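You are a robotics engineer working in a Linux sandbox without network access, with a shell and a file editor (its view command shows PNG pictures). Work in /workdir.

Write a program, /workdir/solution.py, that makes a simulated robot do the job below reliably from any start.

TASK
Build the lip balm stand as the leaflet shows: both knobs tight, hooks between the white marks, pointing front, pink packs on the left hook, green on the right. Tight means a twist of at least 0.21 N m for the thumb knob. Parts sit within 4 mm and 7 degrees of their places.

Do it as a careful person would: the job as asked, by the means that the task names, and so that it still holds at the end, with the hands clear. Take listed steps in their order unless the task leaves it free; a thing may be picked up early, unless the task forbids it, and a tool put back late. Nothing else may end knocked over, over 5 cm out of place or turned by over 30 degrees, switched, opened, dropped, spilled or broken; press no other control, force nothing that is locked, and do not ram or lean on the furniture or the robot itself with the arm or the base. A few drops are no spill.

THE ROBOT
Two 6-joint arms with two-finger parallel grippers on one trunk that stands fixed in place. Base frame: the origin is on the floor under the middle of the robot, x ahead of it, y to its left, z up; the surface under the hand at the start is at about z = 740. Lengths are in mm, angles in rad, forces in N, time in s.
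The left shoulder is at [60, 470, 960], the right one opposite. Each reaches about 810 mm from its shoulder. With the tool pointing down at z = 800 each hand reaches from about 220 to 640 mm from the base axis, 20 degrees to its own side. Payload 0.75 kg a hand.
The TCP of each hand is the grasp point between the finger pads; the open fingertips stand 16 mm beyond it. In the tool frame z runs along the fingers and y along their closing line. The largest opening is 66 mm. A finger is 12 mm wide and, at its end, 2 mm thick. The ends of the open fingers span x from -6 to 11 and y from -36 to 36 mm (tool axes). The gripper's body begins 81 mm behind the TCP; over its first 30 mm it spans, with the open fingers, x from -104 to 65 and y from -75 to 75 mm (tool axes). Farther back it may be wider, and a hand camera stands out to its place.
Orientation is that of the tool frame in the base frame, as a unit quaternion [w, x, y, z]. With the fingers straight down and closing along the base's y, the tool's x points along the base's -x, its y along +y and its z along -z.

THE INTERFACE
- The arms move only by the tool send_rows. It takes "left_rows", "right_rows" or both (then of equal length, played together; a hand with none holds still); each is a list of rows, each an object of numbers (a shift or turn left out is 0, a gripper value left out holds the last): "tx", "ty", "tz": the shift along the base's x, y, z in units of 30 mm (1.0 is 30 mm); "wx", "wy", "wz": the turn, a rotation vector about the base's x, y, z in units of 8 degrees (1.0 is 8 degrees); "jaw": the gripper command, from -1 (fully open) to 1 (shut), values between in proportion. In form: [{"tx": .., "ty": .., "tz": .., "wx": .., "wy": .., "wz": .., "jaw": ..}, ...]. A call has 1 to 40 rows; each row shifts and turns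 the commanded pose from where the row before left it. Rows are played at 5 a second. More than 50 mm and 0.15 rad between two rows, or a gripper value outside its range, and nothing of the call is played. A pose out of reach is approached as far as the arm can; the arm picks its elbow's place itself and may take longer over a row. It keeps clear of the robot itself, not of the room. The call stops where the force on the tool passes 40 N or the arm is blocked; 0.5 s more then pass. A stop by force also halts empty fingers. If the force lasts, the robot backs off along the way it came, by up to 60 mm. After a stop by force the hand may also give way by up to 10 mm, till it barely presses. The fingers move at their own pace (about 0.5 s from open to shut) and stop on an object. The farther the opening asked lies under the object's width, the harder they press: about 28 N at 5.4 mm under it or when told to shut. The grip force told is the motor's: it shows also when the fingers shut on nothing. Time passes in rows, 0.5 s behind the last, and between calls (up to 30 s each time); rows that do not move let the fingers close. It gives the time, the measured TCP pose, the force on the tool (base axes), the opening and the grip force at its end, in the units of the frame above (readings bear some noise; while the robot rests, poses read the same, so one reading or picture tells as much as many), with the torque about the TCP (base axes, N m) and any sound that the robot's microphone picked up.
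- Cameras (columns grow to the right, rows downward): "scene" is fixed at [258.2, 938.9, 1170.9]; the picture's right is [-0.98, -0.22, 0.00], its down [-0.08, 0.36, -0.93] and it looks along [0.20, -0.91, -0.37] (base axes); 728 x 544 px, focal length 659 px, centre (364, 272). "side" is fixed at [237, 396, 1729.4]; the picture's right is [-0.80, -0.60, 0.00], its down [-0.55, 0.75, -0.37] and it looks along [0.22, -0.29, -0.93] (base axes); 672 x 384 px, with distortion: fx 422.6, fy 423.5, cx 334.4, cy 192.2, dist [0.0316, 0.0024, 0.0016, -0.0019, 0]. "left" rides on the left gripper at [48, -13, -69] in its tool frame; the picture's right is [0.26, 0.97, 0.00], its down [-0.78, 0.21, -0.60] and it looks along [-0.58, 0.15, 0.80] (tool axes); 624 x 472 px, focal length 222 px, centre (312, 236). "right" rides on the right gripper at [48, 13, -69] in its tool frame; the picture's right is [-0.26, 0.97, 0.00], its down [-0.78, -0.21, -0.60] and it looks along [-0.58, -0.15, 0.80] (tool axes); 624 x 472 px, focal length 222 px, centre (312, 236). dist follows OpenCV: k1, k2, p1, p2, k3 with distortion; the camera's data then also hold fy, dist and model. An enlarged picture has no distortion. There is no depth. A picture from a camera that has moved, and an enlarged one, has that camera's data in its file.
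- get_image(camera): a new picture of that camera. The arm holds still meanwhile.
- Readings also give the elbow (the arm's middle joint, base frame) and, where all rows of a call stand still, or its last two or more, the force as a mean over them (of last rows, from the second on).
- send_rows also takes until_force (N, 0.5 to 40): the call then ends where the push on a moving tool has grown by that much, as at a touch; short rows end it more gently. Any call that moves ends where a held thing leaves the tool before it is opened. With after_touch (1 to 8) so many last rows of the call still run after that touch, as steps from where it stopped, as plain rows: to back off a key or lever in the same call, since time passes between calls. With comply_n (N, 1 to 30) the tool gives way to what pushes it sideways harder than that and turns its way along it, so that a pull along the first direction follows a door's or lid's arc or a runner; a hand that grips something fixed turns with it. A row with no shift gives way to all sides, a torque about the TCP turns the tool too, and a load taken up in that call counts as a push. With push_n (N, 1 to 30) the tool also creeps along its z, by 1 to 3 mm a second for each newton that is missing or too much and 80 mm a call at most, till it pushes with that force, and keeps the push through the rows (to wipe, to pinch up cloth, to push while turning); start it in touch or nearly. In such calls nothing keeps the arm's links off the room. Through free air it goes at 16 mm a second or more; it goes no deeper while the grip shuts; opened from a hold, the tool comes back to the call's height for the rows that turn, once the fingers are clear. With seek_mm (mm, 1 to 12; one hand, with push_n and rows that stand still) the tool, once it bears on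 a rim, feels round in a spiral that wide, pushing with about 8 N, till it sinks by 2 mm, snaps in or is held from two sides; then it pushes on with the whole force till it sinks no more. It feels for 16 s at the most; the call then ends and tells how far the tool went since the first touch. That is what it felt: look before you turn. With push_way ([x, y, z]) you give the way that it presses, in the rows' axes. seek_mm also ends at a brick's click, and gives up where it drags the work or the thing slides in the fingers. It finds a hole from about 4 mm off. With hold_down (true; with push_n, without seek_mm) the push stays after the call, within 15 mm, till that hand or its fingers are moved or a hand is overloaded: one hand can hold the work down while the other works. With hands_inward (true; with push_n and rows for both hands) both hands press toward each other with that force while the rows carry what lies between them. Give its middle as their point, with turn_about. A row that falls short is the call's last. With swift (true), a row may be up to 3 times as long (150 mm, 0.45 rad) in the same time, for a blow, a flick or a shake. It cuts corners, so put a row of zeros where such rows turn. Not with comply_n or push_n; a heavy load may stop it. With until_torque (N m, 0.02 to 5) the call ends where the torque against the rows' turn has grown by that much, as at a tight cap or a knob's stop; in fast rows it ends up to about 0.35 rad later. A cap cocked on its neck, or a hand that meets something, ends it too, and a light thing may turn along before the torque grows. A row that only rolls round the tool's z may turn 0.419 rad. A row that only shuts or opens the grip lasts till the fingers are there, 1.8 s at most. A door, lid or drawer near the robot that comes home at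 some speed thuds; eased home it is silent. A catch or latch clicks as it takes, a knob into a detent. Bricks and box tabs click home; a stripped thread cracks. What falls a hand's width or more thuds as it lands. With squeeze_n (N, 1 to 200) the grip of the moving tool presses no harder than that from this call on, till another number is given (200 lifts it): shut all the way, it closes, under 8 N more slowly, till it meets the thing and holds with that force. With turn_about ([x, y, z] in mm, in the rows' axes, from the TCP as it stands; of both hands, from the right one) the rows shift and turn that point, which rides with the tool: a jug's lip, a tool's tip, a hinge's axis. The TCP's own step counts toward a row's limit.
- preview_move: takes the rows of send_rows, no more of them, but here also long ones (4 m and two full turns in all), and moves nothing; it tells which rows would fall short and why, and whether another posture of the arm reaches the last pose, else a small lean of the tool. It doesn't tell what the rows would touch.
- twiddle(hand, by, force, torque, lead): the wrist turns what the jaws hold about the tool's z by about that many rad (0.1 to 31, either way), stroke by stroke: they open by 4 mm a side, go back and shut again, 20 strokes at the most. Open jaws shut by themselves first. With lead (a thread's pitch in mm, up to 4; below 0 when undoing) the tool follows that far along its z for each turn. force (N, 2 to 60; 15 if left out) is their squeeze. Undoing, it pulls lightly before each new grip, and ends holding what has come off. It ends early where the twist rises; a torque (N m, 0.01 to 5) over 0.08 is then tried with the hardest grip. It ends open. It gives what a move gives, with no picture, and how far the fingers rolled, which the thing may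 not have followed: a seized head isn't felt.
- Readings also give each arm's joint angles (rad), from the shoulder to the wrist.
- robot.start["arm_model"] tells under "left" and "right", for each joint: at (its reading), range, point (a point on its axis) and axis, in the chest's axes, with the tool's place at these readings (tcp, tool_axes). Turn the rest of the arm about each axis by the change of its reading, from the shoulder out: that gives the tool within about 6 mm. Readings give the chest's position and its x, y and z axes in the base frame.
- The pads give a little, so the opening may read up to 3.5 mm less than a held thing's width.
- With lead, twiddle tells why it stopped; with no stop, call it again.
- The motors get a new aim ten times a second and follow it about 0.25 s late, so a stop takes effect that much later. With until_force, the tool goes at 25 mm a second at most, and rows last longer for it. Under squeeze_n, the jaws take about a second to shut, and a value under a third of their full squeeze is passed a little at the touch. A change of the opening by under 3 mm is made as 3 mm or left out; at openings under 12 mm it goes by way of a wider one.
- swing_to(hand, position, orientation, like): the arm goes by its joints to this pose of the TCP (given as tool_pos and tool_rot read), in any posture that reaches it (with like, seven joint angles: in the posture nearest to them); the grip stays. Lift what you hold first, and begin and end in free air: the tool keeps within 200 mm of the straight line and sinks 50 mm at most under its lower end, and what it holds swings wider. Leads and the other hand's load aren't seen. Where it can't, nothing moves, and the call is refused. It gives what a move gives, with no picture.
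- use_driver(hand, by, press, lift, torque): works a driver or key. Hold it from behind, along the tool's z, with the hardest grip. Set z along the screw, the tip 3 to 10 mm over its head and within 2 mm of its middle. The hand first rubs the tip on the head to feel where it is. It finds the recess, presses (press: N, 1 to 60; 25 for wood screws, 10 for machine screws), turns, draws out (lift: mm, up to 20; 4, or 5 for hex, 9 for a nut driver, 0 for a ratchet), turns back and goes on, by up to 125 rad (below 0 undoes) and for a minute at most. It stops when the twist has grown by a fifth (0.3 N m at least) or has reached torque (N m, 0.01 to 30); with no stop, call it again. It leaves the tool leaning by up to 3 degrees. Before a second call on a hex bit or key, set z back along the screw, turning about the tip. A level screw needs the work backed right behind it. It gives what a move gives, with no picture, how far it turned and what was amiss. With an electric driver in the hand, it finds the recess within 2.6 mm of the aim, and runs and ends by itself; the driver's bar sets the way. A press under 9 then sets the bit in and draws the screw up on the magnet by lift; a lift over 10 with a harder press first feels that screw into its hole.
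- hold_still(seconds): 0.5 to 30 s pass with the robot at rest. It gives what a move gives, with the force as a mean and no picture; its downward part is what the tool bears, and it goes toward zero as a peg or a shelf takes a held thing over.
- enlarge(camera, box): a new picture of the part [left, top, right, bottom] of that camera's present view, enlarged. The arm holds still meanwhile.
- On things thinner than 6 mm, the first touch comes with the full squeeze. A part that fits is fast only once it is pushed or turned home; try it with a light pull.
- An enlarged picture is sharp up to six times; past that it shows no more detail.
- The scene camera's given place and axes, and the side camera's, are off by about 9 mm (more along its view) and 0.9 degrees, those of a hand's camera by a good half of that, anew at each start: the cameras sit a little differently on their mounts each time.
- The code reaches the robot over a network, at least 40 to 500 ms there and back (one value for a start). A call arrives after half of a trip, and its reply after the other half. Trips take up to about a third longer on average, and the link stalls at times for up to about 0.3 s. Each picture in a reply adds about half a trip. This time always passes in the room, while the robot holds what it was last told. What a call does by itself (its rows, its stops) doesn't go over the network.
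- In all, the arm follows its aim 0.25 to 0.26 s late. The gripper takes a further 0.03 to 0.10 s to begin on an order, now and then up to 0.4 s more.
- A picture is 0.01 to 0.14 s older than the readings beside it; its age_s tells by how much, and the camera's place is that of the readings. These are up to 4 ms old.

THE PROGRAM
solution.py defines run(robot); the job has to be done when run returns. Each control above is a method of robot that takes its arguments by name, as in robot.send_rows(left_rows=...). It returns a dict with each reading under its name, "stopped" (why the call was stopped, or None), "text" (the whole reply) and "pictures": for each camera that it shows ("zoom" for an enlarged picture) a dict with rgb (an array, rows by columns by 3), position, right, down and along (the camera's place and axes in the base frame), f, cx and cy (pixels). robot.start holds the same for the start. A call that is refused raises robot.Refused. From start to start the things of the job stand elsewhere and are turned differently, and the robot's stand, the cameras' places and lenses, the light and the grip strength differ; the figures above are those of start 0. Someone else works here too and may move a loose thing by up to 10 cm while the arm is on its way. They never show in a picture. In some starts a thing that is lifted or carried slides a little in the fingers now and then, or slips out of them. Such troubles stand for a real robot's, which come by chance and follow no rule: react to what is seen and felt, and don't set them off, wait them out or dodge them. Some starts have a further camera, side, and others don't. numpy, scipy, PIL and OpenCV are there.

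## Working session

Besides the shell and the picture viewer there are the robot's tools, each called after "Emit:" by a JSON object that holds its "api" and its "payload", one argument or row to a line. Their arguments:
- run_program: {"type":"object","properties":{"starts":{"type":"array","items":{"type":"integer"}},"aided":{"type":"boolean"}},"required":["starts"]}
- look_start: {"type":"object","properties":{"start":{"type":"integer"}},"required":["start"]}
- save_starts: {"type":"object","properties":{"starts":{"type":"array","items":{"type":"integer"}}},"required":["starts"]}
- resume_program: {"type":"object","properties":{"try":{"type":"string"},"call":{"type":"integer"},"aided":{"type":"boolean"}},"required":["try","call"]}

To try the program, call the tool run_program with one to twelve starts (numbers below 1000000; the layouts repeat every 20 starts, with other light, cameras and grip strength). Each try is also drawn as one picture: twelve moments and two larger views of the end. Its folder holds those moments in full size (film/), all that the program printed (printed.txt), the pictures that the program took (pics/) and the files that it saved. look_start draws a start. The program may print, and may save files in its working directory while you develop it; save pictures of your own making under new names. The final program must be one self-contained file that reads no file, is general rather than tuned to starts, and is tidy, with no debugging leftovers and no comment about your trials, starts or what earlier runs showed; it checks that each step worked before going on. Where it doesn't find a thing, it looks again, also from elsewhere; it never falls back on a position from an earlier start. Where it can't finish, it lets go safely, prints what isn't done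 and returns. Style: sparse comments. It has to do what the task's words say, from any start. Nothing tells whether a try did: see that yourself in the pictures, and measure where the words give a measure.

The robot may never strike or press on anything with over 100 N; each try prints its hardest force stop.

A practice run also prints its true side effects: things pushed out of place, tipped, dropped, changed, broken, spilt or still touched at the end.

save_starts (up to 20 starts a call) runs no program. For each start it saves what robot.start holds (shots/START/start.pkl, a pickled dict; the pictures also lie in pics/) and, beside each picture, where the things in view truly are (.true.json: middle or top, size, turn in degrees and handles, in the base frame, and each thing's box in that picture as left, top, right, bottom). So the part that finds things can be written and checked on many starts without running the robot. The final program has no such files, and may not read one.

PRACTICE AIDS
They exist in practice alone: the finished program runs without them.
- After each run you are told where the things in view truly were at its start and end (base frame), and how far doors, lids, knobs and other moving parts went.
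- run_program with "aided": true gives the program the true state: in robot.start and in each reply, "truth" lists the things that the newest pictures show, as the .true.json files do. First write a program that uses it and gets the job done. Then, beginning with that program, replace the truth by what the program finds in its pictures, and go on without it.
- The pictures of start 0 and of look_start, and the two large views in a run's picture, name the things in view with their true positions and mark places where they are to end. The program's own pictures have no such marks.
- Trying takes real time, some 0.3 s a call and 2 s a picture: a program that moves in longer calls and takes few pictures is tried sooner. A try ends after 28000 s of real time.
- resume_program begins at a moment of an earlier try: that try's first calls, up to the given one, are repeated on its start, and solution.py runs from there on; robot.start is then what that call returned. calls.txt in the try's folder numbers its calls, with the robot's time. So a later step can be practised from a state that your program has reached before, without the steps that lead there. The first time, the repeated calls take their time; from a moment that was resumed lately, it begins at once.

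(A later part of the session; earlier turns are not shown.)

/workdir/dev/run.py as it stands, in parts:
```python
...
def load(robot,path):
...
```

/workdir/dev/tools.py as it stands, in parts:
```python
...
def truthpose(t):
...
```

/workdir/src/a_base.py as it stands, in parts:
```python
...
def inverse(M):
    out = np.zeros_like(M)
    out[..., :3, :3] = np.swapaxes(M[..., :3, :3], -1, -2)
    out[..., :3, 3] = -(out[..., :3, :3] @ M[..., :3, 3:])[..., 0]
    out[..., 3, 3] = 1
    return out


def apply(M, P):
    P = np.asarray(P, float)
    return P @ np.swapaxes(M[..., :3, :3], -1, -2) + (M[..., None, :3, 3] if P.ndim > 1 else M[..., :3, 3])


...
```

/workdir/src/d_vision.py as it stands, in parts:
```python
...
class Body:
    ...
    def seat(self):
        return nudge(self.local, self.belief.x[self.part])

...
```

```bash
cd /workdir; cat src/f_world.py; sed -n 1,90p src/g_plan.py
```

```text
from e_arm import *

# ---------------------------------------------------------------- the world and looking at it

BACK, LIFT = shift(0, 0, -45), shift(0, 0, 45)
LYING = np.array([1, 1, 0.05, 0.0004, 0.0004, 0.015])
IN_HAND = np.array([1.5, 0.5, 2.5, 0.025, 0.05, 0.025])
SLIP = np.array([2.5, 0.2, 2.5, 0.008, 0.08, 0.008])
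TRUNK, LOADED = (shift(0, 0, TABLE), np.array([170, 800, 90])), np.array([75, 150, 120])
UNSEEN = [(shift(0, 0, TABLE), np.array([900, 900, 145])), (shift(800, 0, TABLE), np.array([190, 900, 330])),
          (shift(500, 850, TABLE), np.array([300, 230, 230]))]


def outline(*bodies):
    return np.concatenate([apply(body.pose, body.shape.corners) for body in bodies])


def around(point, size):
    return point + size * CUBE


def tolerance(across, up, tilt, turn):
    return [across, across, up, tilt * DEG, tilt * DEG, turn * DEG]


class World:
    """The arms, the things that have been located and those that are lost."""

    def __init__(self, robot):
        self.robot, self.belief, self.things = robot, Belief(), []
        self.arms = [Arm(self, hand) for hand in HANDS]
        self.scene = Camera(self.belief, robot.start, "scene")
        self.cameras = [self.scene] + [arm.camera for arm in self.arms]
        self.fingers = [Body(self.belief, kind) for kind in ("fingera", "fingerb")]
        self.lost = [Body(self.belief, kind) for kind in NAMES for _ in range(1 + (kind in ("knob", "post", "hook", *PACKS)))]
        self.stocked, self.surprises, self.random = False, 0, np.random.default_rng(0)

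    def call(self, name, **arguments):
        try:
            reply = getattr(self.robot, name)(**arguments)
        except self.robot.Refused as refusal:
            for arm in self.arms:
                arm.resume()
            raise Trouble(str(refusal))
        if "left_joint angles" in reply:
            for arm in self.arms:
                arm.read(reply)
        return reply

    def other(self, arm):
        return self.arms[arm is self.arms[0]]

    def nearest(self, point):
        """The empty hand that is best placed to look at this point."""
        return min(self.arms, key=lambda arm: norm(arm.chain.shoulder - point) + 1e4 * bool(arm.load))

    def all(self, *kinds):
        return [body for body in self.things if body.kind in kinds]

    def members(self, body):
        """The body and all that it carries."""
        return [body] + [member for thing in self.things if thing.parent is body for member in self.members(thing)]

    def admit(self, body):
        self.lost.remove(body)
        self.things.append(body)

    def forget(self, body):
        """The foot and the block only ever slide, and take along what they carry."""
        for member in [body] if body.kind in ("foot", "block") else self.members(body):
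            self.things.remove(member)
            self.lost.append(member)

    # ---- keeping clear

    def room(self):
        """What is to be kept clear of besides the parts: the leaning leaflets, the things beyond the rack and the shirts."""
        if len(self.all(*LARGE)) < 3:
            return [TRUNK, *UNSEEN]
        rack = self.all("rack")[0].pose[:3, 3]
        leaflets = shift(rack[0] + 172, rack[1], TABLE) @ spin(30 * DEG * Y) @ shift(100, 0, 150)
        return [TRUNK, (leaflets, np.array([100, 560, 170])), (shift(rack + 280 * Y), np.array([300, 220, 220])),
                (shift(450, -680, TABLE), np.array([300, 250, 80]))] + [(self.all("block")[0].pose, LOADED)] * (not self.stocked)

    def blocks(self, skip=(), room=True):
        out = self.room() if room else []
        for body in self.things:
            if body not in skip and body.parent not in self.arms:
                M, hangs = body.pose, body.parent in self.all("hook")
                out += [(M @ pose, half + 3 * hangs) for pose, half in body.shape.blocks]
        return out

    def load_balls(self, arm):
        return moved_balls(arm.load.seat, arm.load.shape.balls) if arm.load else np.zeros((0, 4))

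    def clearance(self, arm, width, skip=(), alone=False, load=True):
        """A function that tells how much room the arm has in postures Q."""
        blocks, other = self.blocks(skip), self.other(arm)
        hand = np.r_[arm.hand_balls(width), self.load_balls(arm)[:None if load else 0]]
        far = hand[(hand[:, 2] > -140) & ((np.arange(len(hand)) % 3 == 0) | (hand[:, 3] > 9))]
        others = np.r_[moved_balls(other.pose, other.hand_balls(other.width)), other.limb_balls(other.q)]
        if other.load and other.load not in skip:
            others = np.r_[others, moved_balls(other.pose, self.load_balls(other))]

        def room(Q):
            M, limb = arm.pose_at(Q), arm.limb_balls(Q)
            balls = np.concatenate([moved_balls(M, hand), limb[:, :-2]], 1)
            least = np.minimum(block_gap(balls, blocks), ball_gap(moved_balls(M, far), limb[:, 1:]) + 30)
            return least if alone else np.minimum(least, ball_gap(balls, others) - 4)
        return room

    def travel(self, arm, goal, width=None):
        """Takes the arm to a posture by a free way; the other arm makes room if it has to."""
        for attempt in range(4):
            room = self.clearance(arm, max(arm.width, width or 0))
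            alone = self.clearance(arm, max(arm.width, width or 0), alone=True)(goal[None])[0]
            way = room(goal[None])[0] >= min(alone, 12) - 1 or attempt
            way = route(arm, arm.q, goal, room, 28 if attempt < 2 else 14) if way else None
            if way is None:
                self.park(self.other(arm))
                continue
            if arm.load:
                arm.load.loosen(SLIP)
            if not arm.drive(arm.paced(way, room), width):
                raise Trouble("the %s arm was stopped on its way" % arm.hand)
            arm.learn()
            return
        raise Trouble("no free way for the %s arm" % arm.hand)

    def make_room(self, arm, path):
        """Sends the other arm away if it stands near this path."""
        other = self.other(arm)
        if ball_gap(arm.balls(path, arm.width), other.balls(other.q, other.width)).min() < 10:
            self.park(other)

    def park(self, arm, loaded=False):
        """Takes a hand up and aside; one that holds a part stays, unless told otherwise."""
        rest = arm.solve(facing(-Z, Y, [270, -arm.side * 350, 1090]))
        if arm.load and not loaded or np.abs(arm.q - rest).max() < 0.15:
            return
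        for margin in (28, 8, 8):
            room = self.clearance(arm, arm.width)
            way = route(arm, arm.q, rest, room, margin)
            if way is not None and arm.drive(arm.paced(way, room)):
                return
            self.shy(arm)
        raise Trouble("the %s arm can't withdraw" % arm.hand)

    def shy(self, arm):
        """Makes the short move that gains the most room."""
        ends = np.clip(arm.q + self.random.normal(0, 0.1, (200, 6)), arm.chain.low, arm.chain.high)
        ways = np.linspace(arm.q, ends, 9, axis=1)[:, 1:]
        room = self.clearance(arm, arm.width)(ways.reshape(-1, 6)).reshape(len(ways), -1)
        arm.drive(ways[np.argmax(np.minimum(room, 25).sum(1) + 20 * room.min(1))])

    def retreat(self, arm):
        """Draws the open hand back along its fingers, as far as the arm reaches."""
        path = np.r_[[arm.q], arm.solve(np.array(between(arm.pose, arm.pose @ BACK, 7)))]
        bent = path[:, 2] > min(arm.q[2], 0.38)
        reached = max([k for k in range(2, len(path) + 1) if arm.chain.follows(path[:k]) and bent[k - 1]], default=1)
        if reached > 1:
            self.make_room(arm, path[1:reached])
            arm.drive(path[1:reached])
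        if reached < 5:
            self.shy(arm)

    # ---- looking

    def cover(self, body, x):
        out = [solid for arm in self.arms for solid in arm.solids(x)]
        for thing in self.things:
            if thing is not body:
                out += carried(thing.shape.solids, thing.state(x)[0] if thing.parent else nudge(thing.local, x[thing.part]))
        return out

    def snap(self, camera, points, margin=15.0):
        box, lens = camera.lens.framing(points, margin)
        if lens.f > 1.1 * camera.lens.f:
            return Picture(self.call("enlarge", camera=camera.name, box=[int(v) for v in box])["pictures"]["zoom"], camera)
        return Picture(self.call("get_image", camera=camera.name)["pictures"][camera.name], camera)

    def fit(self, picture, body):
        """Matches the body in the picture; gives a vote, from -1 to 1, on its being there."""
        match, held = Match(self.belief, [(picture, body)], self.cover).run(), body.parent in self.arms
        if match.count < 14:
            return 0
        surprise = match.quality < 0.5 and not (held and picture.camera.parent is body.parent)
        self.surprises += surprise
        # A long thing that has slid along itself still fits fairly well.
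        for times, enough in ((2.5, 0.8 if held and body.kind in ("post", "bar") else 0.56), (6, 0.5)):
            if match.quality < enough:
                kept = self.belief.P.copy()
                body.loosen(np.minimum(times * (SLIP if held else body.sigmas), np.repeat([15, 0.25], 3)))
                picture.camera.distrust(0.4 * surprise)
                wide = Match(self.belief, [(picture, body)], self.cover).run()
                better = wide.quality > max(0.56, match.quality + 0.08) and wide.count >= 0.6 * match.count and wide.telling()
                if better and (match.quality < 0.48 or wide.apart(match.x) > 1.2):
                    match = wide
                else:
                    self.belief.P = kept
        if match.quality < 0.48:
            return -min(1, match.count / 100)
        if not match.telling():
            return 0
        match.accept()
        return min(1, match.count / 100)

    def gauge_fingers(self, arm):
        """Finds where the hand's camera sits from the fingers that it sees."""
        for width in (36, 64):
            arm.grip(width)
            picture = self.snap(arm.camera, apply(arm.pose, [[0, -width / 2, 10], [0, width / 2, 10], [0, 0, -15]]), 22)
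            for finger, side in zip(self.fingers, (-1, 1)):
                finger.place(arm, shift(0, side * arm.width / 2, 0), [0.2, 0.4, 0.2, 0.001, 0.001, 0.001])
            match = Match(self.belief, [(picture, finger) for finger in self.fingers], lambda body, x: []).run()
            if match.quality > 0.5:
                match.accept()

    def doubt(self, a, b, point, tolerances):
        """The derivative by the state of how a lies against b at point, in units of the tolerances."""
        (A, Ja), (B, Jb) = a.state(self.belief.x), b.state(self.belief.x)
        J = (lever(point - A[:3, 3]) @ Ja - lever(point - B[:3, 3]) @ Jb) / np.array(tolerances)[:, None]
        return J

    def promise(self, lens, bodies, J):
        """The doubt that a picture through this lens would leave."""
        match = Match(self.belief, [(lens, body) for body in bodies], self.cover)
        information = np.eye(len(match.z))
        for m in match.sample(match.z):
            if len(m.edge) >= 14:
                information += (m.across.T * (0.6 * m.credit / m.sigma ** 2)) @ m.across
        gain = J @ match.basis
        return np.trace(J @ self.belief.P @ J.T - gain @ (np.eye(len(match.z)) - np.linalg.inv(information)) @ gain.T)

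    def viewpoints(self, arm, points, tried, count=14, steep=(0.05, 1.2)):
        """Free postures from which the arm's camera sees most of these points."""
        n, centre = 1500, points.mean(0)
        azimuth, rise = self.random.uniform(0, 2 * np.pi, n), self.random.uniform(*steep, n)
        ways = np.c_[np.cos(azimuth) * np.cos(rise), np.sin(azimuth) * np.cos(rise), np.sin(rise)]
        near = max(170, 1.5 * norm(points - centre).max())
        distance = self.random.uniform(near, near + 230, n)
        eyes = centre + ways * distance[:, None]
        down = unit(np.cross(ways, self.random.normal(size=(n, 3))))
        C = np.tile(np.eye(4), (n, 1, 1))
        C[:, :3] = np.stack([np.cross(down, -ways), down, -ways, eyes], -1)
        Q = arm.solve(C @ spin(-0.4 * X) @ inverse(arm.camera.seat))
        fresh = np.min([1 - ways @ unit(eye - centre) for eye in tried] + [np.ones(n)], 0) > 0.04
        order = np.flatnonzero((arm.chain.slack(Q) > 0.12) & (Q[:, 2] > 0.65) & fresh & (eyes[:, 0] > 140))[:160]
        other = self.other(arm)
        if len(order):
            order = order[self.clearance(arm, arm.width)(Q[order]) > 25]
        if len(order):
            swept = other.balls(np.array([other.q, *other.ahead]), other.width)[:, ::2].reshape(-1, 4)
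            order = order[ball_gap(arm.balls(Q[order], arm.width)[:, ::2], swept) > 25]
        solids = other.solids(self.belief.x) + [s for b in self.all("rack") for s in carried(b.shape.solids, b.pose)]
        fingers, cost, chosen = carried(arm.finger_solids(), inverse(arm.camera.seat)), [], []
        for k in order:
            seen = apply(spin(0.4 * X) @ inverse(C[k]), points)
            unseen = hidden(points, eyes[k], solids) | hidden(seen, 0 * Z, fingers) | ~arm.camera.lens.inside(seen)
            cost.append(1.5 * unseen.mean() + distance[k] / 900 + np.abs(Q[k] - arm.q).max() / 12)
        for k in order[np.argsort(cost)]:
            if len(chosen) < count and all(ways[k] @ ways[j] < 0.96 for j in chosen):
                chosen.append(k)
        return Q[chosen]

    def best_view(self, arm, bodies, points, J, tried, **options):
        now, scores = arm.q, []
        candidates = self.viewpoints(arm, points, tried, **options)
        for arm.q in candidates:
            left = self.promise(arm.camera.lens.framing(points, 15)[1], bodies, J)
            scores.append(np.log(left) + 0.08 * np.abs(arm.q - now).max())
        arm.q = now
        return candidates[np.argmin(scores)] if scores else None

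    def survey(self, a, b, points, tolerances, watcher, moves=3, also=(), views=0):
        """Looks, and moves the watcher to look again, till it is known how a lies against b."""
        bodies = [body for body in (*also, b, a) if body not in self.arms]
        cameras, tried, votes = list(self.cameras), [], {body: [] for body in bodies}

        def against(body):
            return -sum(vote for vote in votes[body] if vote < 0)

        def there(body):
            return 2 * sum(vote for vote in votes[body] if vote > 0) > max(0, against(body) - 0.5)

        def well_seen():
            return there(a) and sum(votes[a]) + against(a) >= 0.9 * views

        for move in range(moves + 1):
            J = self.doubt(a, b, points.mean(0), tolerances)
            while cameras:
                now = np.trace(J @ self.belief.P @ J.T)
                left = [self.promise(camera.lens.framing(points, 15)[1], bodies, J) for camera in cameras]
                if well_seen() and (now < 1 or min(left) > 0.93 * now):
                    break
                camera = cameras.pop(int(np.argmin(left)))
                picture = self.snap(camera, points)
                for body in bodies:
                    votes[body].append(self.fit(picture, body))
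                tried.append(camera.pose[:3, 3])
            known = well_seen() and np.trace(J @ self.belief.P @ J.T) < 1
            if move == moves or not watcher or known or against(a) > 3.5:
                break
            goal = self.best_view(watcher, bodies, points, J, tried)
            if goal is None:
                break
            self.travel(watcher, goal)
            cameras = [watcher.camera]
        if b in votes and not there(b) and against(b) > 1.5:
            raise Missing(b)
        if not there(a):
            raise Missing(a)
from collections import namedtuple
from f_world import *

# ---------------------------------------------------------------- choosing grasps

FOOT_RIM, FOOT_GYRATION = oblong(118, 77) + 8 * Z, 95.0
HANDY, ALOFT = frame(rotation(-90 * DEG * Z), [450, 140, TABLE]), shift(0, 0, 1e3)
KNOB_GRIP, STROKE_STEP, LEAD, BLISTER = 12.5 * Z, 0.135, 1.25 / (2 * np.pi), 24


def resting(kind, *turns):
    """The poses in which a part, turned by these degrees about y and then x, lies on the plane z = 0."""
    shape, out = SHAPES[kind], []
    for about_y, about_x in turns:
        M = spin(about_x * DEG * X) @ spin(about_y * DEG * Y) @ shift(-shape.middle)
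        out.append(shift(0, 0, -apply(M, shape.corners)[:, 2].min()) @ M)
    return out


RESTS = {kind: resting(kind, *turns) for kind, turns in dict(
    rack=[(0, 0)], foot=[(0, 0)], block=[(0, 0)], post=[(0, 90)], bar=[(0, 0), (0, 90)], knob=[(0, 0), (0, 180), (0, 90)],
    hook=[(90, 6), (-90, 6), (0, 8), (180, 0)], pink=[(0, 90), (0, -90)], green=[(0, 90), (0, -90)]).items()}


Grip = namedtuple("Grip", "pose width entry span cost loose")
Grip.__doc__ = """The tool's pose in a part's frame and the opening, while it holds and as it comes; a price, and a further
one for mounting the part with it."""


def grips(points, closing, approach, pitches, width, cost, loose=0.0):
    out = []
    for point, pitch, flip in itertools.product(points, pitches, (1, -1)):
        pose = facing(rotation(closing * pitch * DEG) @ approach, flip * closing, point) @ shift(-PAD)
        out.append(Grip(pose, width, pose, width, cost(np.array(point), abs(pitch)), loose))
    return out


def post_grips():
    """A post that lies close to something tall is taken askew; it rolls flat against the pads."""
    out, places = [], np.outer([45, 75, 100, 125, 150, 175], Z)
    for closing, approach in [(X, Y), (X, -Y), (Y, X), (Y, -X)]:
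        def price(point, pitch):
            return abs(point[2] - 110) / 60 + pitch / 60
        out += grips(places, closing, approach, range(-60, 61, 15), 16, price)
        for roll in np.array([-24, -14, 14, 24]) * DEG:
            for grip in grips(places[:4] - 12 * abs(roll) * approach, closing, approach, range(-45, 46, 15), 16, price):
                out.append(grip._replace(entry=spin(roll * Z) @ grip.pose, span=round(16 + 12 * abs(roll)), cost=grip.cost + 6 * abs(roll)))
    return out


def all_grips(kind):
    ring = range(-165, 181, 15)
    if kind == "post":
        return post_grips()
    if kind == "bar":
        points = [(x, 0, 10) for x in (-60, -30, 0, 30, 60)]
        return (grips(points, Y, -Z, ring, 6, lambda p, a: abs(p[0]) / 25 + a / 120)
                + grips(points, Z, Y, ring, 20, lambda p, a: abs(p[0]) / 25 + 1.5))
    if kind == "knob":
        round_ = sum((grips([KNOB_GRIP], rotation(Z * a * DEG) @ X, -Z, ring, 30, lambda p, a: a / 40) for a in range(0, 180, 15)), [])
        return [grip._replace(pose=grip.pose @ shift(PAD * X), entry=grip.pose @ shift(PAD * X)) for grip in round_]
    if kind == "hook":
        out = grips(list(itertools.product((-9, -5, 0, 5, 9), [0], (1, -2, -5))), Y, -Z, range(-105, 106, 15), 12,
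                    lambda p, a: abs(p[0]) / 15 + (p[2] + 5) / 8)
        for depth, roll in itertools.product((24, 45, 68), range(-90, 90, 15)):
            out += grips([rod_point(depth)], rotation(Y * roll * DEG) @ X, Y, ring, 4, lambda p, a: 0.6 + depth / 60 + abs(roll) / 90,
                         3 if depth < 30 else np.inf)
        shallow = [grip._replace(pose=grip.pose @ shift(-2.5 * Z), entry=grip.pose @ shift(-2.5 * Z), cost=grip.cost + 4, loose=np.inf)
                   for grip in out if grip.width == 4]
        return out + shallow
    points = [(s * x, 0, z) for s in (-1, 1) for x, z in ((16, 104), (16, 87), (20, 55), (20, 28))] + [(0, 0, 7), (0, 0, 86)]
    out = grips(points, Y, -Z, ring, 2, lambda p, a: 0.6 * (p[2] < 80))
    for side, pitch in itertools.product((-1, 1), range(-60, 61, 15)):
        points = [(0, side * (8 + min(abs(pitch) / 12, 2.6)), z) for z in (35, 55)]
        out += grips(points, X, -side * Y, [pitch], BLISTER, lambda p, a: 6 + a / 20, 4)
    return out


def stacked(grips):
    return Grip(*(np.array(values) for values in zip(*grips)))


def pick(grips, k):
    return Grip(*(values[k] for values in grips))


def fitting_grips(arm, kind):
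    """The grips at which only the pads meet the part."""
    grips = stacked(all_grips(kind))
    blocks, good = [(ALOFT @ pose, half) for pose, half in SHAPES[kind].blocks], np.zeros(len(grips.pose), bool)
```

```bash
cd /workdir; sed -n '90,351p' src/g_plan.py
```

```text
    blocks, good = [(ALOFT @ pose, half) for pose, half in SHAPES[kind].blocks], np.zeros(len(grips.pose), bool)
    for width in set(grips.width):
        k = grips.width == width
        good[k] = block_gap(moved_balls(ALOFT @ grips.pose[k], arm.hand_balls(width + 6)), blocks) > 1.4
    return pick(grips, good)


Plan = namedtuple("Plan", "cost arm grip way meeting second", defaults=(None, None, None))
ROOMY, TIGHT, DEAR = 0.8, -1.5, 20


class Planner:
    def __init__(self, world):
        self.world, self.futile = world, []
        self.grips = {kind: fitting_grips(world.arms[0], kind) for kind in ("post", "bar", "knob", "hook", *PACKS)}

    def shun(self, kind, grip):
        """Makes a grip that has failed dearer, and those like it."""
        grips = self.grips[kind]
        grips.cost[np.abs((grips.entry - grip.entry) * [1, 1, 1, 0.01]).max((1, 2)) < 0.3] += 1.5

    def price(self, arm, tools, widths, skip, spare=6.0, least=ROOMY):
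        """What it costs the arm to go along each row of tool poses; infinite where it has less than the least room."""
        Q = arm.solve(tools)
        slack = arm.chain.slack(Q).min(1) + 0.085 * (least < 0)
        smooth = np.abs(np.diff(Q, axis=1)).max((1, 2)) < 0.9
        cost, blocks = np.full(len(tools), np.inf), self.world.blocks(skip)
        body = self.world.clearance(arm, None, skip, alone=True, load=False)
        for width in set(widths):
            k = np.flatnonzero((slack > 0.05) & smooth & (widths == width))
            if len(k):
                fingers = block_gap(moved_balls(tools[k], arm.finger_balls(width + spare)), blocks).min(1)
                k, fingers = k[fingers > least], fingers[fingers > least]
            if len(k):
                room = body(Q[k].reshape(-1, 6)).reshape(len(k), -1).min(1)
                cost[k] = 8 / (room - min(least, 0) + 3) + 1.5 / (fingers - min(least, 0) + 0.5) + 0.12 / slack[k]
                cost[k[room <= least]] = np.inf
        return cost

    def allows(self, arm, tool, width, part):
        """Whether a pose that sight has corrected is still about possible."""
        return np.isfinite(self.price(arm, np.array([[tool, tool]]), np.array([width]), self.world.members(part), 0, -4)[0])

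    def taking(self, arm, part, grips, least=ROOMY):
        at = part.pose @ grips.entry
        return self.price(arm, np.stack([at @ BACK, at @ shift(0, 0, -20), at, LIFT @ at], 1), grips.span, [part], least=least)

    def putting(self, arm, part, ways, grips, least=ROOMY):
        """For each grip the price of the best of the ways, and that way's number."""
        costs, widths = [], np.maximum(grips.width, 6)
        for way in ways:
            tools = np.array(way) @ grips.pose[:, None]
            costs.append(self.price(arm, np.concatenate([tools, tools[:, -1:] @ BACK], 1), widths, [part], least=least))
        return np.min(costs, 0) + grips.loose, np.argmin(costs, 0)

    def meeting(self, giver, taker, part, given, taken):
        """Where the part can pass from one hand to the other with these grips: a price and the part's pose."""
        world, n = self.world, 1500
        H = np.tile(np.eye(4), (n, 1, 1))
        H[:, :3, :3] = Rotation.from_quat(world.random.normal(size=(n, 4))).as_matrix()
        H[:, :3, 3] = world.random.uniform([270, -230, 880], [480, 230, 1130], (n, 3)) - H[:, :3, :3] @ part.shape.middle
        Q = [arm.solve(np.stack([H @ grip.pose @ BACK, H @ grip.pose], 1)) for arm, grip in ((giver, given), (taker, taken))]
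        slack = np.minimum(giver.chain.slack(Q[0]), taker.chain.slack(Q[1])).min(1)
        slack[np.abs(np.diff(np.concatenate(Q, 2), axis=1)).max((1, 2)) > 0.6] = 0
        k = np.argsort(-slack)[:50]
        k = k[slack[k] > 0.12]
        if not len(k):
            return np.inf, None
        a, b = Q[0][k, 1], Q[1][k, 1]
        rooms = [world.clearance(arm, 30, [part], alone=True, load=False)(q) for arm, q in ((giver, a), (taker, b))]
        rooms += [block_gap(moved_balls(H[k], part.shape.balls), world.blocks([part])),
                  ball_gap(giver.limb_balls(a), taker.limb_balls(b)),
                  ball_gap(moved_balls(H[k], part.shape.balls), np.concatenate([giver.limb_balls(a), taker.limb_balls(b)], 1))]
        room = np.min(rooms, 0)
        cost = np.where(room > 20, 20 / np.maximum(room, 1) + 0.15 / slack[k], np.inf)
        return cost.min(), H[k[cost.argmin()]]

    def passing(self, giver, part, given, first, second):
        """The cheapest change of hands, from the grips given at the prices first to any grip at the prices second."""
        taker, grips, pairs, plans = self.world.other(giver), self.grips[part.kind], [], []
        second = np.where(grips.span == grips.width, second, np.inf)
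        options = [[k for k in np.argsort(cost)[:150] if np.isfinite(cost[k])] for cost in (first, second)]
        if not all(options):
            return None
        theirs = np.array([np.concatenate([moved_balls(grips.pose[j] @ shift(0, 0, back), taker.hand_balls(grips.width[j] + 14))
                                           for back in (0, -25)]) for j in options[1]])
        for i in options[0]:
            room = ball_gap(theirs, moved_balls(given.pose[i], giver.hand_balls(given.width[i] + 10)))
            opposed = grips.pose[options[1], :3, 2] @ given.pose[i, :3, 2]
            pairs += [(first[i] + second[j] + 25 / r + max(0, o), i, j) for j, r, o in zip(options[1], room, opposed) if r > 6]
        for cost, i, j in sorted(pairs)[:40]:
            if len(plans) < 4:
                extra, pose = self.meeting(giver, taker, part, pick(given, i), pick(grips, j))
                plans += [Plan(cost + extra + 2.5, giver, pick(given, i), None, pose, pick(grips, j))] * bool(np.isfinite(extra))
        return min(plans, key=lambda plan: plan.cost, default=None)

    def held(self, part):
        pose, width = inverse(part.seat), max(part.parent.width, 0)
        return stacked([Grip(pose, width, pose, width, 0.0, part.parent.hold.loose)])

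    def plan(self, part, ways, least=ROOMY):
        """How to get the part into a hand that can take it along one of the ways, at a squeeze if need be; else None."""
        world, grips, plans = self.world, self.grips[part.kind], []
        puts = {arm: self.putting(arm, part, ways, grips, least)[0] + grips.cost for arm in world.arms}
        if part.parent in world.arms:
            given = self.held(part)
            (cost,), (way,) = self.putting(part.parent, part, ways, given, least)
            plans.append(Plan(cost, part.parent, pick(given, 0), way))
            takes = {part.parent: np.zeros(1)}
        else:
            given, takes = grips, {arm: self.taking(arm, part, grips, least) for arm in world.arms}
            for arm in world.arms:
                k = np.argmin(takes[arm] + puts[arm])
                plans.append(Plan((takes[arm] + puts[arm])[k], arm, pick(grips, k)))
        for arm in takes:
            first, second = takes[arm] + given.cost * 0.7, puts[world.other(arm)]
            if first.min() + second.min() + 3.5 < min(plan.cost for plan in plans):
                plans += filter(None, [self.passing(arm, part, given, first, second)])
        pads, putting = apply(grips.pose, PAD), np.minimum(*puts.values())
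        for arm in takes:
            # As a detour, the other hand can hold the part away from where it is to be gripped.
            if np.isfinite(putting).any() and not np.isfinite([plan.cost for plan in plans]).any():
                second = grips.cost - np.minimum(norm(pads - pads[putting.argmin()]), 60) / 20 + world.random.uniform(10, 12, len(pads))
                plans += filter(None, [self.passing(arm, part, given, takes[arm] + given.cost * 0.7, second)])
        best = min(plans, key=lambda plan: plan.cost)
        if np.isfinite(best.cost):
            return best._replace(cost=best.cost + DEAR * (least == TIGHT))
        return self.plan(part, ways, TIGHT) if least == ROOMY else None

    def shifting(self, part, goal):
        """The hand and the grip for sliding a mounted part to a pose near by; the closing fingers may turn it that way."""
        grips, turn = self.grips[part.kind], gap(np.eye(4), inverse(part.pose) @ goal)[3:]
        turn, there, plans = turn * min(1, 0.2 / (norm(turn) + 1e-9)), goal @ grips.pose, []
        for least, share, arm in itertools.product((ROOMY, TIGHT), (0, 1), self.world.arms):
            entry = np.array([spin(share * turn, apply(pose, PAD)) @ pose for pose in grips.pose])
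            here = part.pose @ entry
            tools = np.stack([here @ BACK, here @ shift(0, 0, -20), here, there, there @ BACK], 1)
            costs = self.price(arm, tools, np.maximum(grips.width, 6), [part], least=least) + grips.cost + grips.loose
            plans.append(Plan(costs.min() + share + DEAR * (least == TIGHT), arm, pick(grips._replace(entry=entry), costs.argmin())))
        return min((plan for plan in plans if np.isfinite(plan.cost)), key=lambda plan: plan.cost, default=None)

    def reaches(self, place, foot):
        """Whether some hand can serve the place with the foot where it is."""
        grips = self.grips[place.kind]
        ways = place.ways(foot.pose)
        if place.kind == "knob" and self.stroke(place.part, foot.pose @ place.nominal)[0] is None:
            return False
        return any((self.putting(arm, None, ways, grips)[0] < 5).sum() >= 3 for arm in self.world.arms)

    def drag(self, foot):
        """The pull at a socket or post that brings the foot nearest to facing the robot: hand, fork and the foot's poses."""
        world, stand, options = self.world, self.world.members(foot), []
        rim = np.linspace(FOOT_RIM, np.roll(FOOT_RIM, -1, 0), 16).reshape(-1, 3) @ np.eye(3, 4)
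        blocks = [(ALOFT @ pose, half) for pose, half in world.blocks(stand)]

        def room(M):
            return block_gap(moved_balls(ALOFT @ M, rim), blocks)

        def awkwardness(M):
            d = gap(M, HANDY)
            return np.hypot(norm(d[:2]) / 100, d[5] / 0.8)

        least, now = min(15, room(foot.pose) - 1), awkwardness(foot.pose)
        for side, way in itertools.product((-1, 1), unit(circle(1, 16))):
            pin, poses = np.array([side * SOCKET_X, STAND_Y, 32]), [foot.pose]
            pin[2] += 30 * any(post.seat[0, 3] * side > 0 for post in stand if post.kind == "post")
            turn = np.cross(pin, way) * Z / FOOT_GYRATION ** 2
            step = nudge(np.eye(4), np.r_[way, turn] * 10 / norm(way + np.cross(turn, pin)))
            while len(poses) < 11 and room(poses[-1] @ step) > least:
                poses.append(poses[-1] @ step)
                if len(poses) in (5, 7, 9, 11) and awkwardness(poses[-1]) < now - 0.1:
                    shunned = sum(norm(apply(poses[0], pin + 60 * way) - aim) < 40 for aim in self.futile)
                    options.append((awkwardness(poses[-1]) + 0.15 * shunned, pin, way, np.array(poses)))
        for _, pin, way, poses in sorted(options, key=lambda option: option[0]):
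            forks = stacked(grips([pin], way, -Z, range(-80, 81, 10), 30 if pin[2] > 48 else 40, lambda p, a: 0))
            along = np.concatenate([poses[::2] @ forks.pose[:, None], (poses[-1] @ forks.pose @ BACK)[:, None]], 1)
            costs = [self.price(arm, np.stack([along[:, 0] @ BACK, along[:, 0]], 1), forks.width, [], 12)
                     + self.price(arm, along, forks.width, stand, 25) + 9 * bool(arm.load) for arm in world.arms]
            hand, k = np.unravel_index(np.argmin(costs), np.shape(costs))
            if costs[hand][k] < 3.5:
                return world.arms[hand], pick(forks, k), poses
        return None

    def berth(self, part):
        """A pose on a free spot of the table, lying if possible, where the hand can let go of the part."""
        world, arm, random, n = self.world, part.parent, self.world.random, 6000
        rests = [rest @ spin(k * np.pi / 2 * Z * (part.kind in ("post", "knob"))) for rest in RESTS[part.kind] for k in range(4)]
        tilts = random.normal(size=(n, 3)) * np.resize([0, 0, 0.2, 0.6], (n, 1))
        poses = np.array([spin(random.uniform(0, 2 * np.pi) * Z) @ spin(tilt) @ rests[random.integers(len(rests))] for tilt in tilts])
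        x, balls = world.all("rack")[0].pose[0, 3], moved_balls(poses, part.shape.balls)
        poses[:, :3, 3] += random.uniform([x - 130, -420, TABLE], [x + 100, 300, TABLE], (n, 3))
        poses[:, 2, 3] -= (balls[..., 2] - balls[..., 3]).min(1)
        room = block_gap(moved_balls(ALOFT @ poses, part.shape.balls), [(ALOFT @ M, half) for M, half in world.blocks([part])])
        tools = poses @ inverse(part.seat)
        costs = self.price(arm, np.stack([LIFT @ tools, tools, tools @ BACK], 1), np.full(n, arm.width), [part])
        costs += np.where(room > 8, 90 / np.maximum(room, 1), np.inf) + 0.3 * apply(poses, part.shape.middle)[:, 2]
        return poses[costs.argmin()] if np.isfinite(costs.min()) else None

    def stroke(self, knob, pose):
        """The hand and its poses, in the frame of the knob at pose, for the best clockwise stroke."""
        best = 0, None, None
        for arm, pitch in ((a, p) for p in sorted(range(-70, 71, 10), key=abs) for a in self.world.arms):
            grip = facing(rotation(X * pitch * DEG) @ -Z, X, KNOB_GRIP) @ shift(-PAD * [0.4, 0, 1])
            grips = np.array([spin(-Z * STROKE_STEP * k) @ grip for k in range(100)])
            tools, run = pose @ grips, 0
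            ways = np.stack([tools @ shift(0, 0, -25), tools], 1)
            free = self.price(arm, ways, np.full(100, 31), [knob], 12) < 3.2
            smooth = np.r_[False, np.abs(np.diff(arm.solve(tools), axis=0)).max(1) < 0.33]
            for k in range(100):
                run = free[k] * (run * smooth[k] + 1)
                score = run / (1 + abs(pitch) / 40)
                if run >= 5 and score > best[0]:
                    best = score, arm, grips[k + 1 - run:k + 1]
            if best[0] > 35:
                break
        return best[1:]


# ---------------------------------------------------------------- where the parts go

Fit = namedtuple("Fit", "pivot sigmas stray limits")
Fit.__doc__ = "How a part sits: about which of its points, how exactly as a rule and after a mishap, and how far off it may be."
HUNG = Fit(HOLE, [1.5, 2, 0.7, 0.05, 0.03, 0.06], [0, 8, 0, 0.03, 0.03, 0.1], [3.3, 2.7, 3.5, 10 * DEG, 6 * DEG, 5.5 * DEG])
FITS = dict(post=Fit(20 * Z, [0.3, 0.3, 1, 0.012, 0.012, 0.02], [0, 0, 5, 0, 0, 0], [3, 3, 3.5, 0.07, 0.07, 0.2]),
            bar=Fit(0 * Z, [2, 2, 1, 0.01, 0.01, 0.012], [0, 0, 6, 0, 0.05, 0], [8, 8, 3.5, 0.1, 0.04, 0.1]),
            knob=Fit(0 * Z, [0.3, 0.3, 1.5, 0.01, 0.01, 0.001], [0, 0, 3, 0, 0, 0], None),
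            hook=Fit(0 * Z, [1.5, 0.2, 1.5, 0.03, 0.01, 0.01], [6, 0, 1, 0, 0, 0], [2.6, 3, 3, 0.1, 0.1, 0.1]),
            pink=HUNG, green=HUNG)


class Place:
    """A part's seat in the frame of the place that carries it, and the way in; turns counts its like-looking turns."""

    def __init__(self, name, kind, on, seat, way, turns=1):
        self.name, self.kind, self.on, self.seat, self.way, self.turns = name, kind, on, seat, np.array(way), turns
        self.under, self.fit = on.nominal if on else np.eye(4), FITS.get(kind)
        self.nominal, self.part, self.done, self.good, self.corrections = self.under @ seat, None, False, False, 0

    def turn(self, k):
        return spin(Z * 2 * np.pi * k / self.turns)

    def ways(self, foot):
        return [foot @ self.under @ self.way @ self.turn(k) for k in range(self.turns)]


def leaflet_steps():
    """The foot's place, and the places of each step. The foot's front is -y, its left -x."""
    def lowered(name, kind, on, point, heights, turns):
        return Place(name, kind, on, shift(point), [shift(point + h * Z) for h in heights], turns)

    def hung(row, colour, hook, depth):
        way = [shift(rod_point(y) - HOLE) for y in (25 - ROD_TIP[1], -ROD_TIP[1], -ROD_KNEE[1], depth)]
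        return Place("%s %s pack" % (row, colour), colour, hook, shift(0, 0, -3.9) @ way[-1], way)

    sides = (("left", -1), ("right", 1))
    foot = Place("foot", "foot", None, np.eye(4), [])
    posts = [lowered(name + " post", "post", foot, [s * SOCKET_X, STAND_Y, FLOOR_Z], (73, 48, 0), 4) for name, s in sides]
    bar = lowered("cross bar", "bar", foot, [0, STAND_Y, SHOULDER_Z], (67, 42, 0), 2)
    knobs = [lowered(name + " knob", "knob", post, [0, 0, BAR_Z - FLOOR_Z], (47, 22, 8), 5) for (name, _), post in zip(sides, posts)]
    hooks = [lowered(name + " hook", "hook", bar, [s * HOOK_X, 0, 20], (48, 23, 0), 1) for name, s in sides]
    rows = [[hung(row, colour, hook, depth) for colour, hook in zip(PACKS, hooks)] for row, depth in (("rear", 27.5), ("front", 57.5))]
    return foot, [posts, [bar], knobs, hooks] + rows
```

```bash
cd /workdir; export OMP_NUM_THREADS=1; cat > tmp/lean.py <<'EOF'
import sys,glob,pickle; sys.path[:0]=['/workdir/dev','/workdir/src']
from tools import *
for d in sys.argv[1:]:
    files=sorted(glob.glob(f'/workdir/runs/{d}/dbg/*.pkl'),key=lambda f:int(f.split('/')[-1][:-4])); last=None; out=[]
    for f in files[60::4]:
        s=pickle.load(open(f,'rb')); T=s['truth'] or []; w=s['world']
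        F=[t for t in T if t['name']=='stand foot']; B=[t for t in T if t['name']=='cross bar']
        if not F or not B or B[0]['centre'][2]<940: continue
        y=apply(inverse(truthpose(F[0])[1]),np.array(B[0]['centre'],float))
        b=w.all('bar'); 
        if not b or b[0].parent is None or b[0].parent.kind!='foot': continue
        out.append(f"{s['call']}:{y[1]-30:.1f}/{b[0].seat[1,3]-30:.1f}")
    print(d,' '.join(out))
EOF
python3 tmp/lean.py 047_start65 047_start70 047_start72 046_start69; grep CHECKPOINT runs/047_start70/log.txt | tr '\n' ' '
```

```text
[60 t93 c22] CHECKPOINT 0 call 60 [98 t159 c31] CHECKPOINT 1 call 98 [156 t252 c39] CHECKPOINT 2 call 156 [184 t292 c42] CHECKPOINT 3 call 184 [479 t743 c59] CHECKPOINT 4 call 479 [808 t1246 c84] CHECKPOINT 5 call 808 [931 t1446 c100] CHECKPOINT 6 call 931 [991 t1551 c109] CHECKPOINT 7 call 991 [1041 t1649 c122] CHECKPOINT 8 call 1041 [1096 t1766 c145] CHECKPOINT 9 call 1096 [1189 t1961 c191] CHECKPOINT 10 call 1189 [1241 t2047 c200] CHECKPOINT 11 call 1241 Traceback (most recent call last):
  File "/workdir/tmp/lean.py", line 11, in <module>
    if not b or b[0].parent is None or b[0].parent.kind!='foot': continue
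                                       ^^^^^^^^^^^^^^^^
AttributeError: 'Arm' object has no attribute 'kind'
```

```bash
cd /workdir; export OMP_NUM_THREADS=1; sed -i "s/b\[0\].parent.kind!='foot'/getattr(b[0].parent,'kind',0)!='foot'/" tmp/lean.py; python3 tmp/lean.py 047_start65 047_start70 047_start72 046_start69
```

```text
047_start65 189:0.1/0.0 196:0.1/-0.1 208:0.1/-0.2 219:0.1/-0.5 248:1.1/-0.1 296:0.1/0.3 343:0.1/-0.5 396:-0.9/-0.3 418:0.1/-0.8 432:0.1/-0.8 439:0.1/0.7 450:0.1/1.5 517:-0.9/0.7 580:-0.9/0.7 624:0.1/0.7 689:0.1/0.8 726:-0.9/0.6 741:-0.9/0.7 752:-0.9/0.4 774:0.1/0.7 782:0.1/0.7 797:0.1/0.6 812:0.1/0.6 826:0.1/0.6 836:-0.9/0.5 844:0.1/-0.2 858:0.1/-0.2 874:0.1/-0.3 881:0.1/-0.2 893:0.1/-0.3 905:0.1/-1.7 913:0.1/-0.9 924:1.1/-0.4 943:-0.9/-1.6 956:1.1/-0.3 964:-0.9/-3.4 979:0.1/-1.3 994:0.1/-1.4 1005:0.1/-1.5 1011:0.1/-0.1 1020:-0.9/-1.4 1029:-0.9/-1.0 1043:-0.9/-0.9 1050:-0.9/-0.5 1063:-0.9/-0.8 1072:-0.9/-0.6 1079:-0.9/-0.6 1090:-0.9/-0.5 1104:-0.9/-0.5 1110:-0.9/-0.6 1120:-0.9/-0.0 1127:-0.9/-0.6 1137:-0.9/-0.6 1148:-0.9/-0.5 1155:-1.9/-1.8 1159:-1.9/-1.9 1163:-1.9/-1.7 1167:-1.9/-1.5
047_start70 186:0.0/-0.3 205:0.0/-0.3 214:0.0/-0.1 236:0.0/-0.1 257:-1.0/-0.2 314:0.0/-0.2 348:-1.0/-0.1 383:-1.0/-0.3 417:-1.0/-0.4 465:-1.0/0.2 482:0.0/-0.2 501:0.0/-0.2 519:0.0/-0.2 533:0.0/-0.6 553:0.0/-0.7 584:0.0/-1.1 627:0.0/-0.0 654:0.0/-0.5 677:0.0/-0.5 730:4.2/-2.8 736:4.2/-6.1 745:0.1/-4.9 769:3.4/2.3 808:3.4/1.6 847:0.6/1.2 879:0.5/0.6 893:0.5/0.4 911:0.5/0.2 921:0.5/3.2 930:0.5/3.4 936:0.5/2.2 953:0.5/2.1 972:0.5/1.7 985:1.4/1.5 991:0.5/0.3 1005:0.5/0.2 1017:0.5/0.2 1031:0.5/0.2 1040:0.5/-0.0 1056:0.5/-0.1 1068:0.5/-0.1 1086:0.5/0.1 1095:0.5/-0.2 1100:0.5/-0.2 1118:0.5/-0.2 1128:0.5/-0.3 1144:0.5/-0.3 1149:0.5/0.2 1165:0.5/0.1 1173:0.5/0.9 1185:-0.5/0.6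 1192:0.5/0.5 1208:0.5/0.6 1225:0.5/0.7 1237:0.5/0.7 1243:-1.8/-1.4 1248:-1.8/-1.1 1252:-1.8/-1.1 1256:-1.8/-0.9
047_start72 212:1.3/0.4 224:1.3/0.4 234:1.3/0.4 264:0.3/-0.6 327:0.3/-0.4 376:0.1/-1.0 443:1.3/-0.9 502:0.3/-1.2 511:0.3/-1.4 517:0.3/-1.4 532:0.3/-1.4 543:0.3/0.0 551:0.3/-0.2 576:0.3/-0.9 609:0.3/-0.7 656:0.3/-0.5 706:0.3/-0.6 767:2.4/-0.1 782:3.4/2.4 801:3.4/2.4 811:3.4/2.8 819:2.2/2.4 836:2.2/0.5 845:2.2/0.9 853:2.2/1.8 859:2.2/1.6 874:2.2/1.7 882:2.2/1.7 889:2.2/1.4 902:2.2/1.8 912:2.2/1.9 921:2.2/2.0 931:2.2/2.7 944:2.2/2.1 954:2.2/2.1 964:2.2/1.8 978:2.2/1.7 984:2.2/1.7 996:2.2/1.7 1002:2.2/2.1 1007:2.2/2.0 1011:2.2/1.9 1015:2.2/2.1
046_start69 199:0.5/0.0 208:0.5/0.0 221:0.5/0.2 234:0.5/-0.1 261:0.5/0.3 294:0.5/0.2 350:-0.9/-0.5 364:0.5/-0.2 378:0.5/-0.4 388:0.5/0.5 399:-0.3/-0.3 456:-0.9/0.4 496:-0.9/-0.5 560:-0.9/1.2 588:-0.9/1.5 605:-0.9/1.5 617:-0.9/0.6 629:-0.9/-0.2 644:-0.9/-0.6 650:-0.9/-0.6 663:-0.9/-0.6 674:-0.9/-0.7 688:-0.9/-0.3 699:-0.9/-0.2 708:-0.9/-0.7 715:-0.9/-0.5 730:-0.9/-0.5 746:-0.9/-0.5 756:-0.9/-0.5 767:-0.9/-0.9 780:-0.9/-0.9 792:-0.9/-0.9 801:-0.9/-0.8 812:-1.7/-1.6 821:-1.7/-1.6 835:-1.7/-1.6 851:-1.7/-1.6 863:-1.7/-1.2 869:-1.7/-1.6 873:-1.7/-1.9 877:-1.7/-0.8
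```

```bash
cd /workdir; cat dev/ev.sh dev/seg.sh dev/ed.py; grep -h TROUBLE runs/04[567]_start*/log.txt | cut -d']' -f2- | cut -c1-150 | sort | uniq -c | sort -rn
```

```text
#!/bin/bash
# ev.sh RUN [pattern]: events of all starts
for d in /workdir/runs/$1*; do echo "== ${d##*/} $(tail -1 $d/log.txt | cut -d']' -f1)]"; grep -h "${2:-TROUBLE\|STOP\|SOUND\|TRUTH\|DRAG\|sink False\|Error\|REPLACED\|ADDED}" $d/log.txt | cut -c1-${3:-190} | head -${4:-12}; done
#!/bin/bash
# seg.sh RUN from to [exclude] [width]
awk -F'[[ ]' -v a=$2 -v b=$3 '$2>=a && $2<=b' /workdir/runs/$1/log.txt | sed 's/ t[0-9]* c[0-9]*\]/]/; s/  */ /g' | grep -v "${4:-zzzz}" | cut -c1-${5:-120} | uniq
def sub(fn,a,b,n=1):
    fn='/workdir/src/'+fn if '/' not in fn else fn
    s=open(fn).read(); assert a in s,(fn,a); open(fn,'w').write(s.replace(a,b) if n==0 else s.replace(a,b,n))
def span(fn,a,b,new):
    """replace from the start of a up to (not including) b; b=None means the end"""
    fn='/workdir/src/'+fn if '/' not in fn else fn
    s=open(fn).read(); i=s.index(a); j=s.index(b,i+1) if b else len(s); open(fn,'w').write(s[:i]+new+s[j:])
      3  TROUBLE the post had to be drawn into the open first | grasp < fetch < mount < advance
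      1  TROUBLE the thumb knob wasn't caught | grasp < fetch < mount < advance
      1  TROUBLE the thumb knob isn't where it should be | survey < grasp < fetch < mount < advance
      1  TROUBLE the straight way is out of reach | line < settle < tighten < finish < advance
      1  TROUBLE the straight way is out of reach | line < lift < fetch < mount < advance
      1  TROUBLE the post has shifted | grasp < fetch < mount < advance
      1  TROUBLE the left arm can't withdraw | park < travel < fetch < mount < advance
      1  TROUBLE the hook isn't where it should be | survey < insert < set_hook < mount < advance
      1  TROUBLE the hook has shifted in the fingers | align < insert < set_hook < mount < advance
      1  TROUBLE the hook doesn't go into its place | insert < set_hook < mount < advance
      1  TROUBLE no free way for the left arm | travel < grasp < fetch < mount < advance
```

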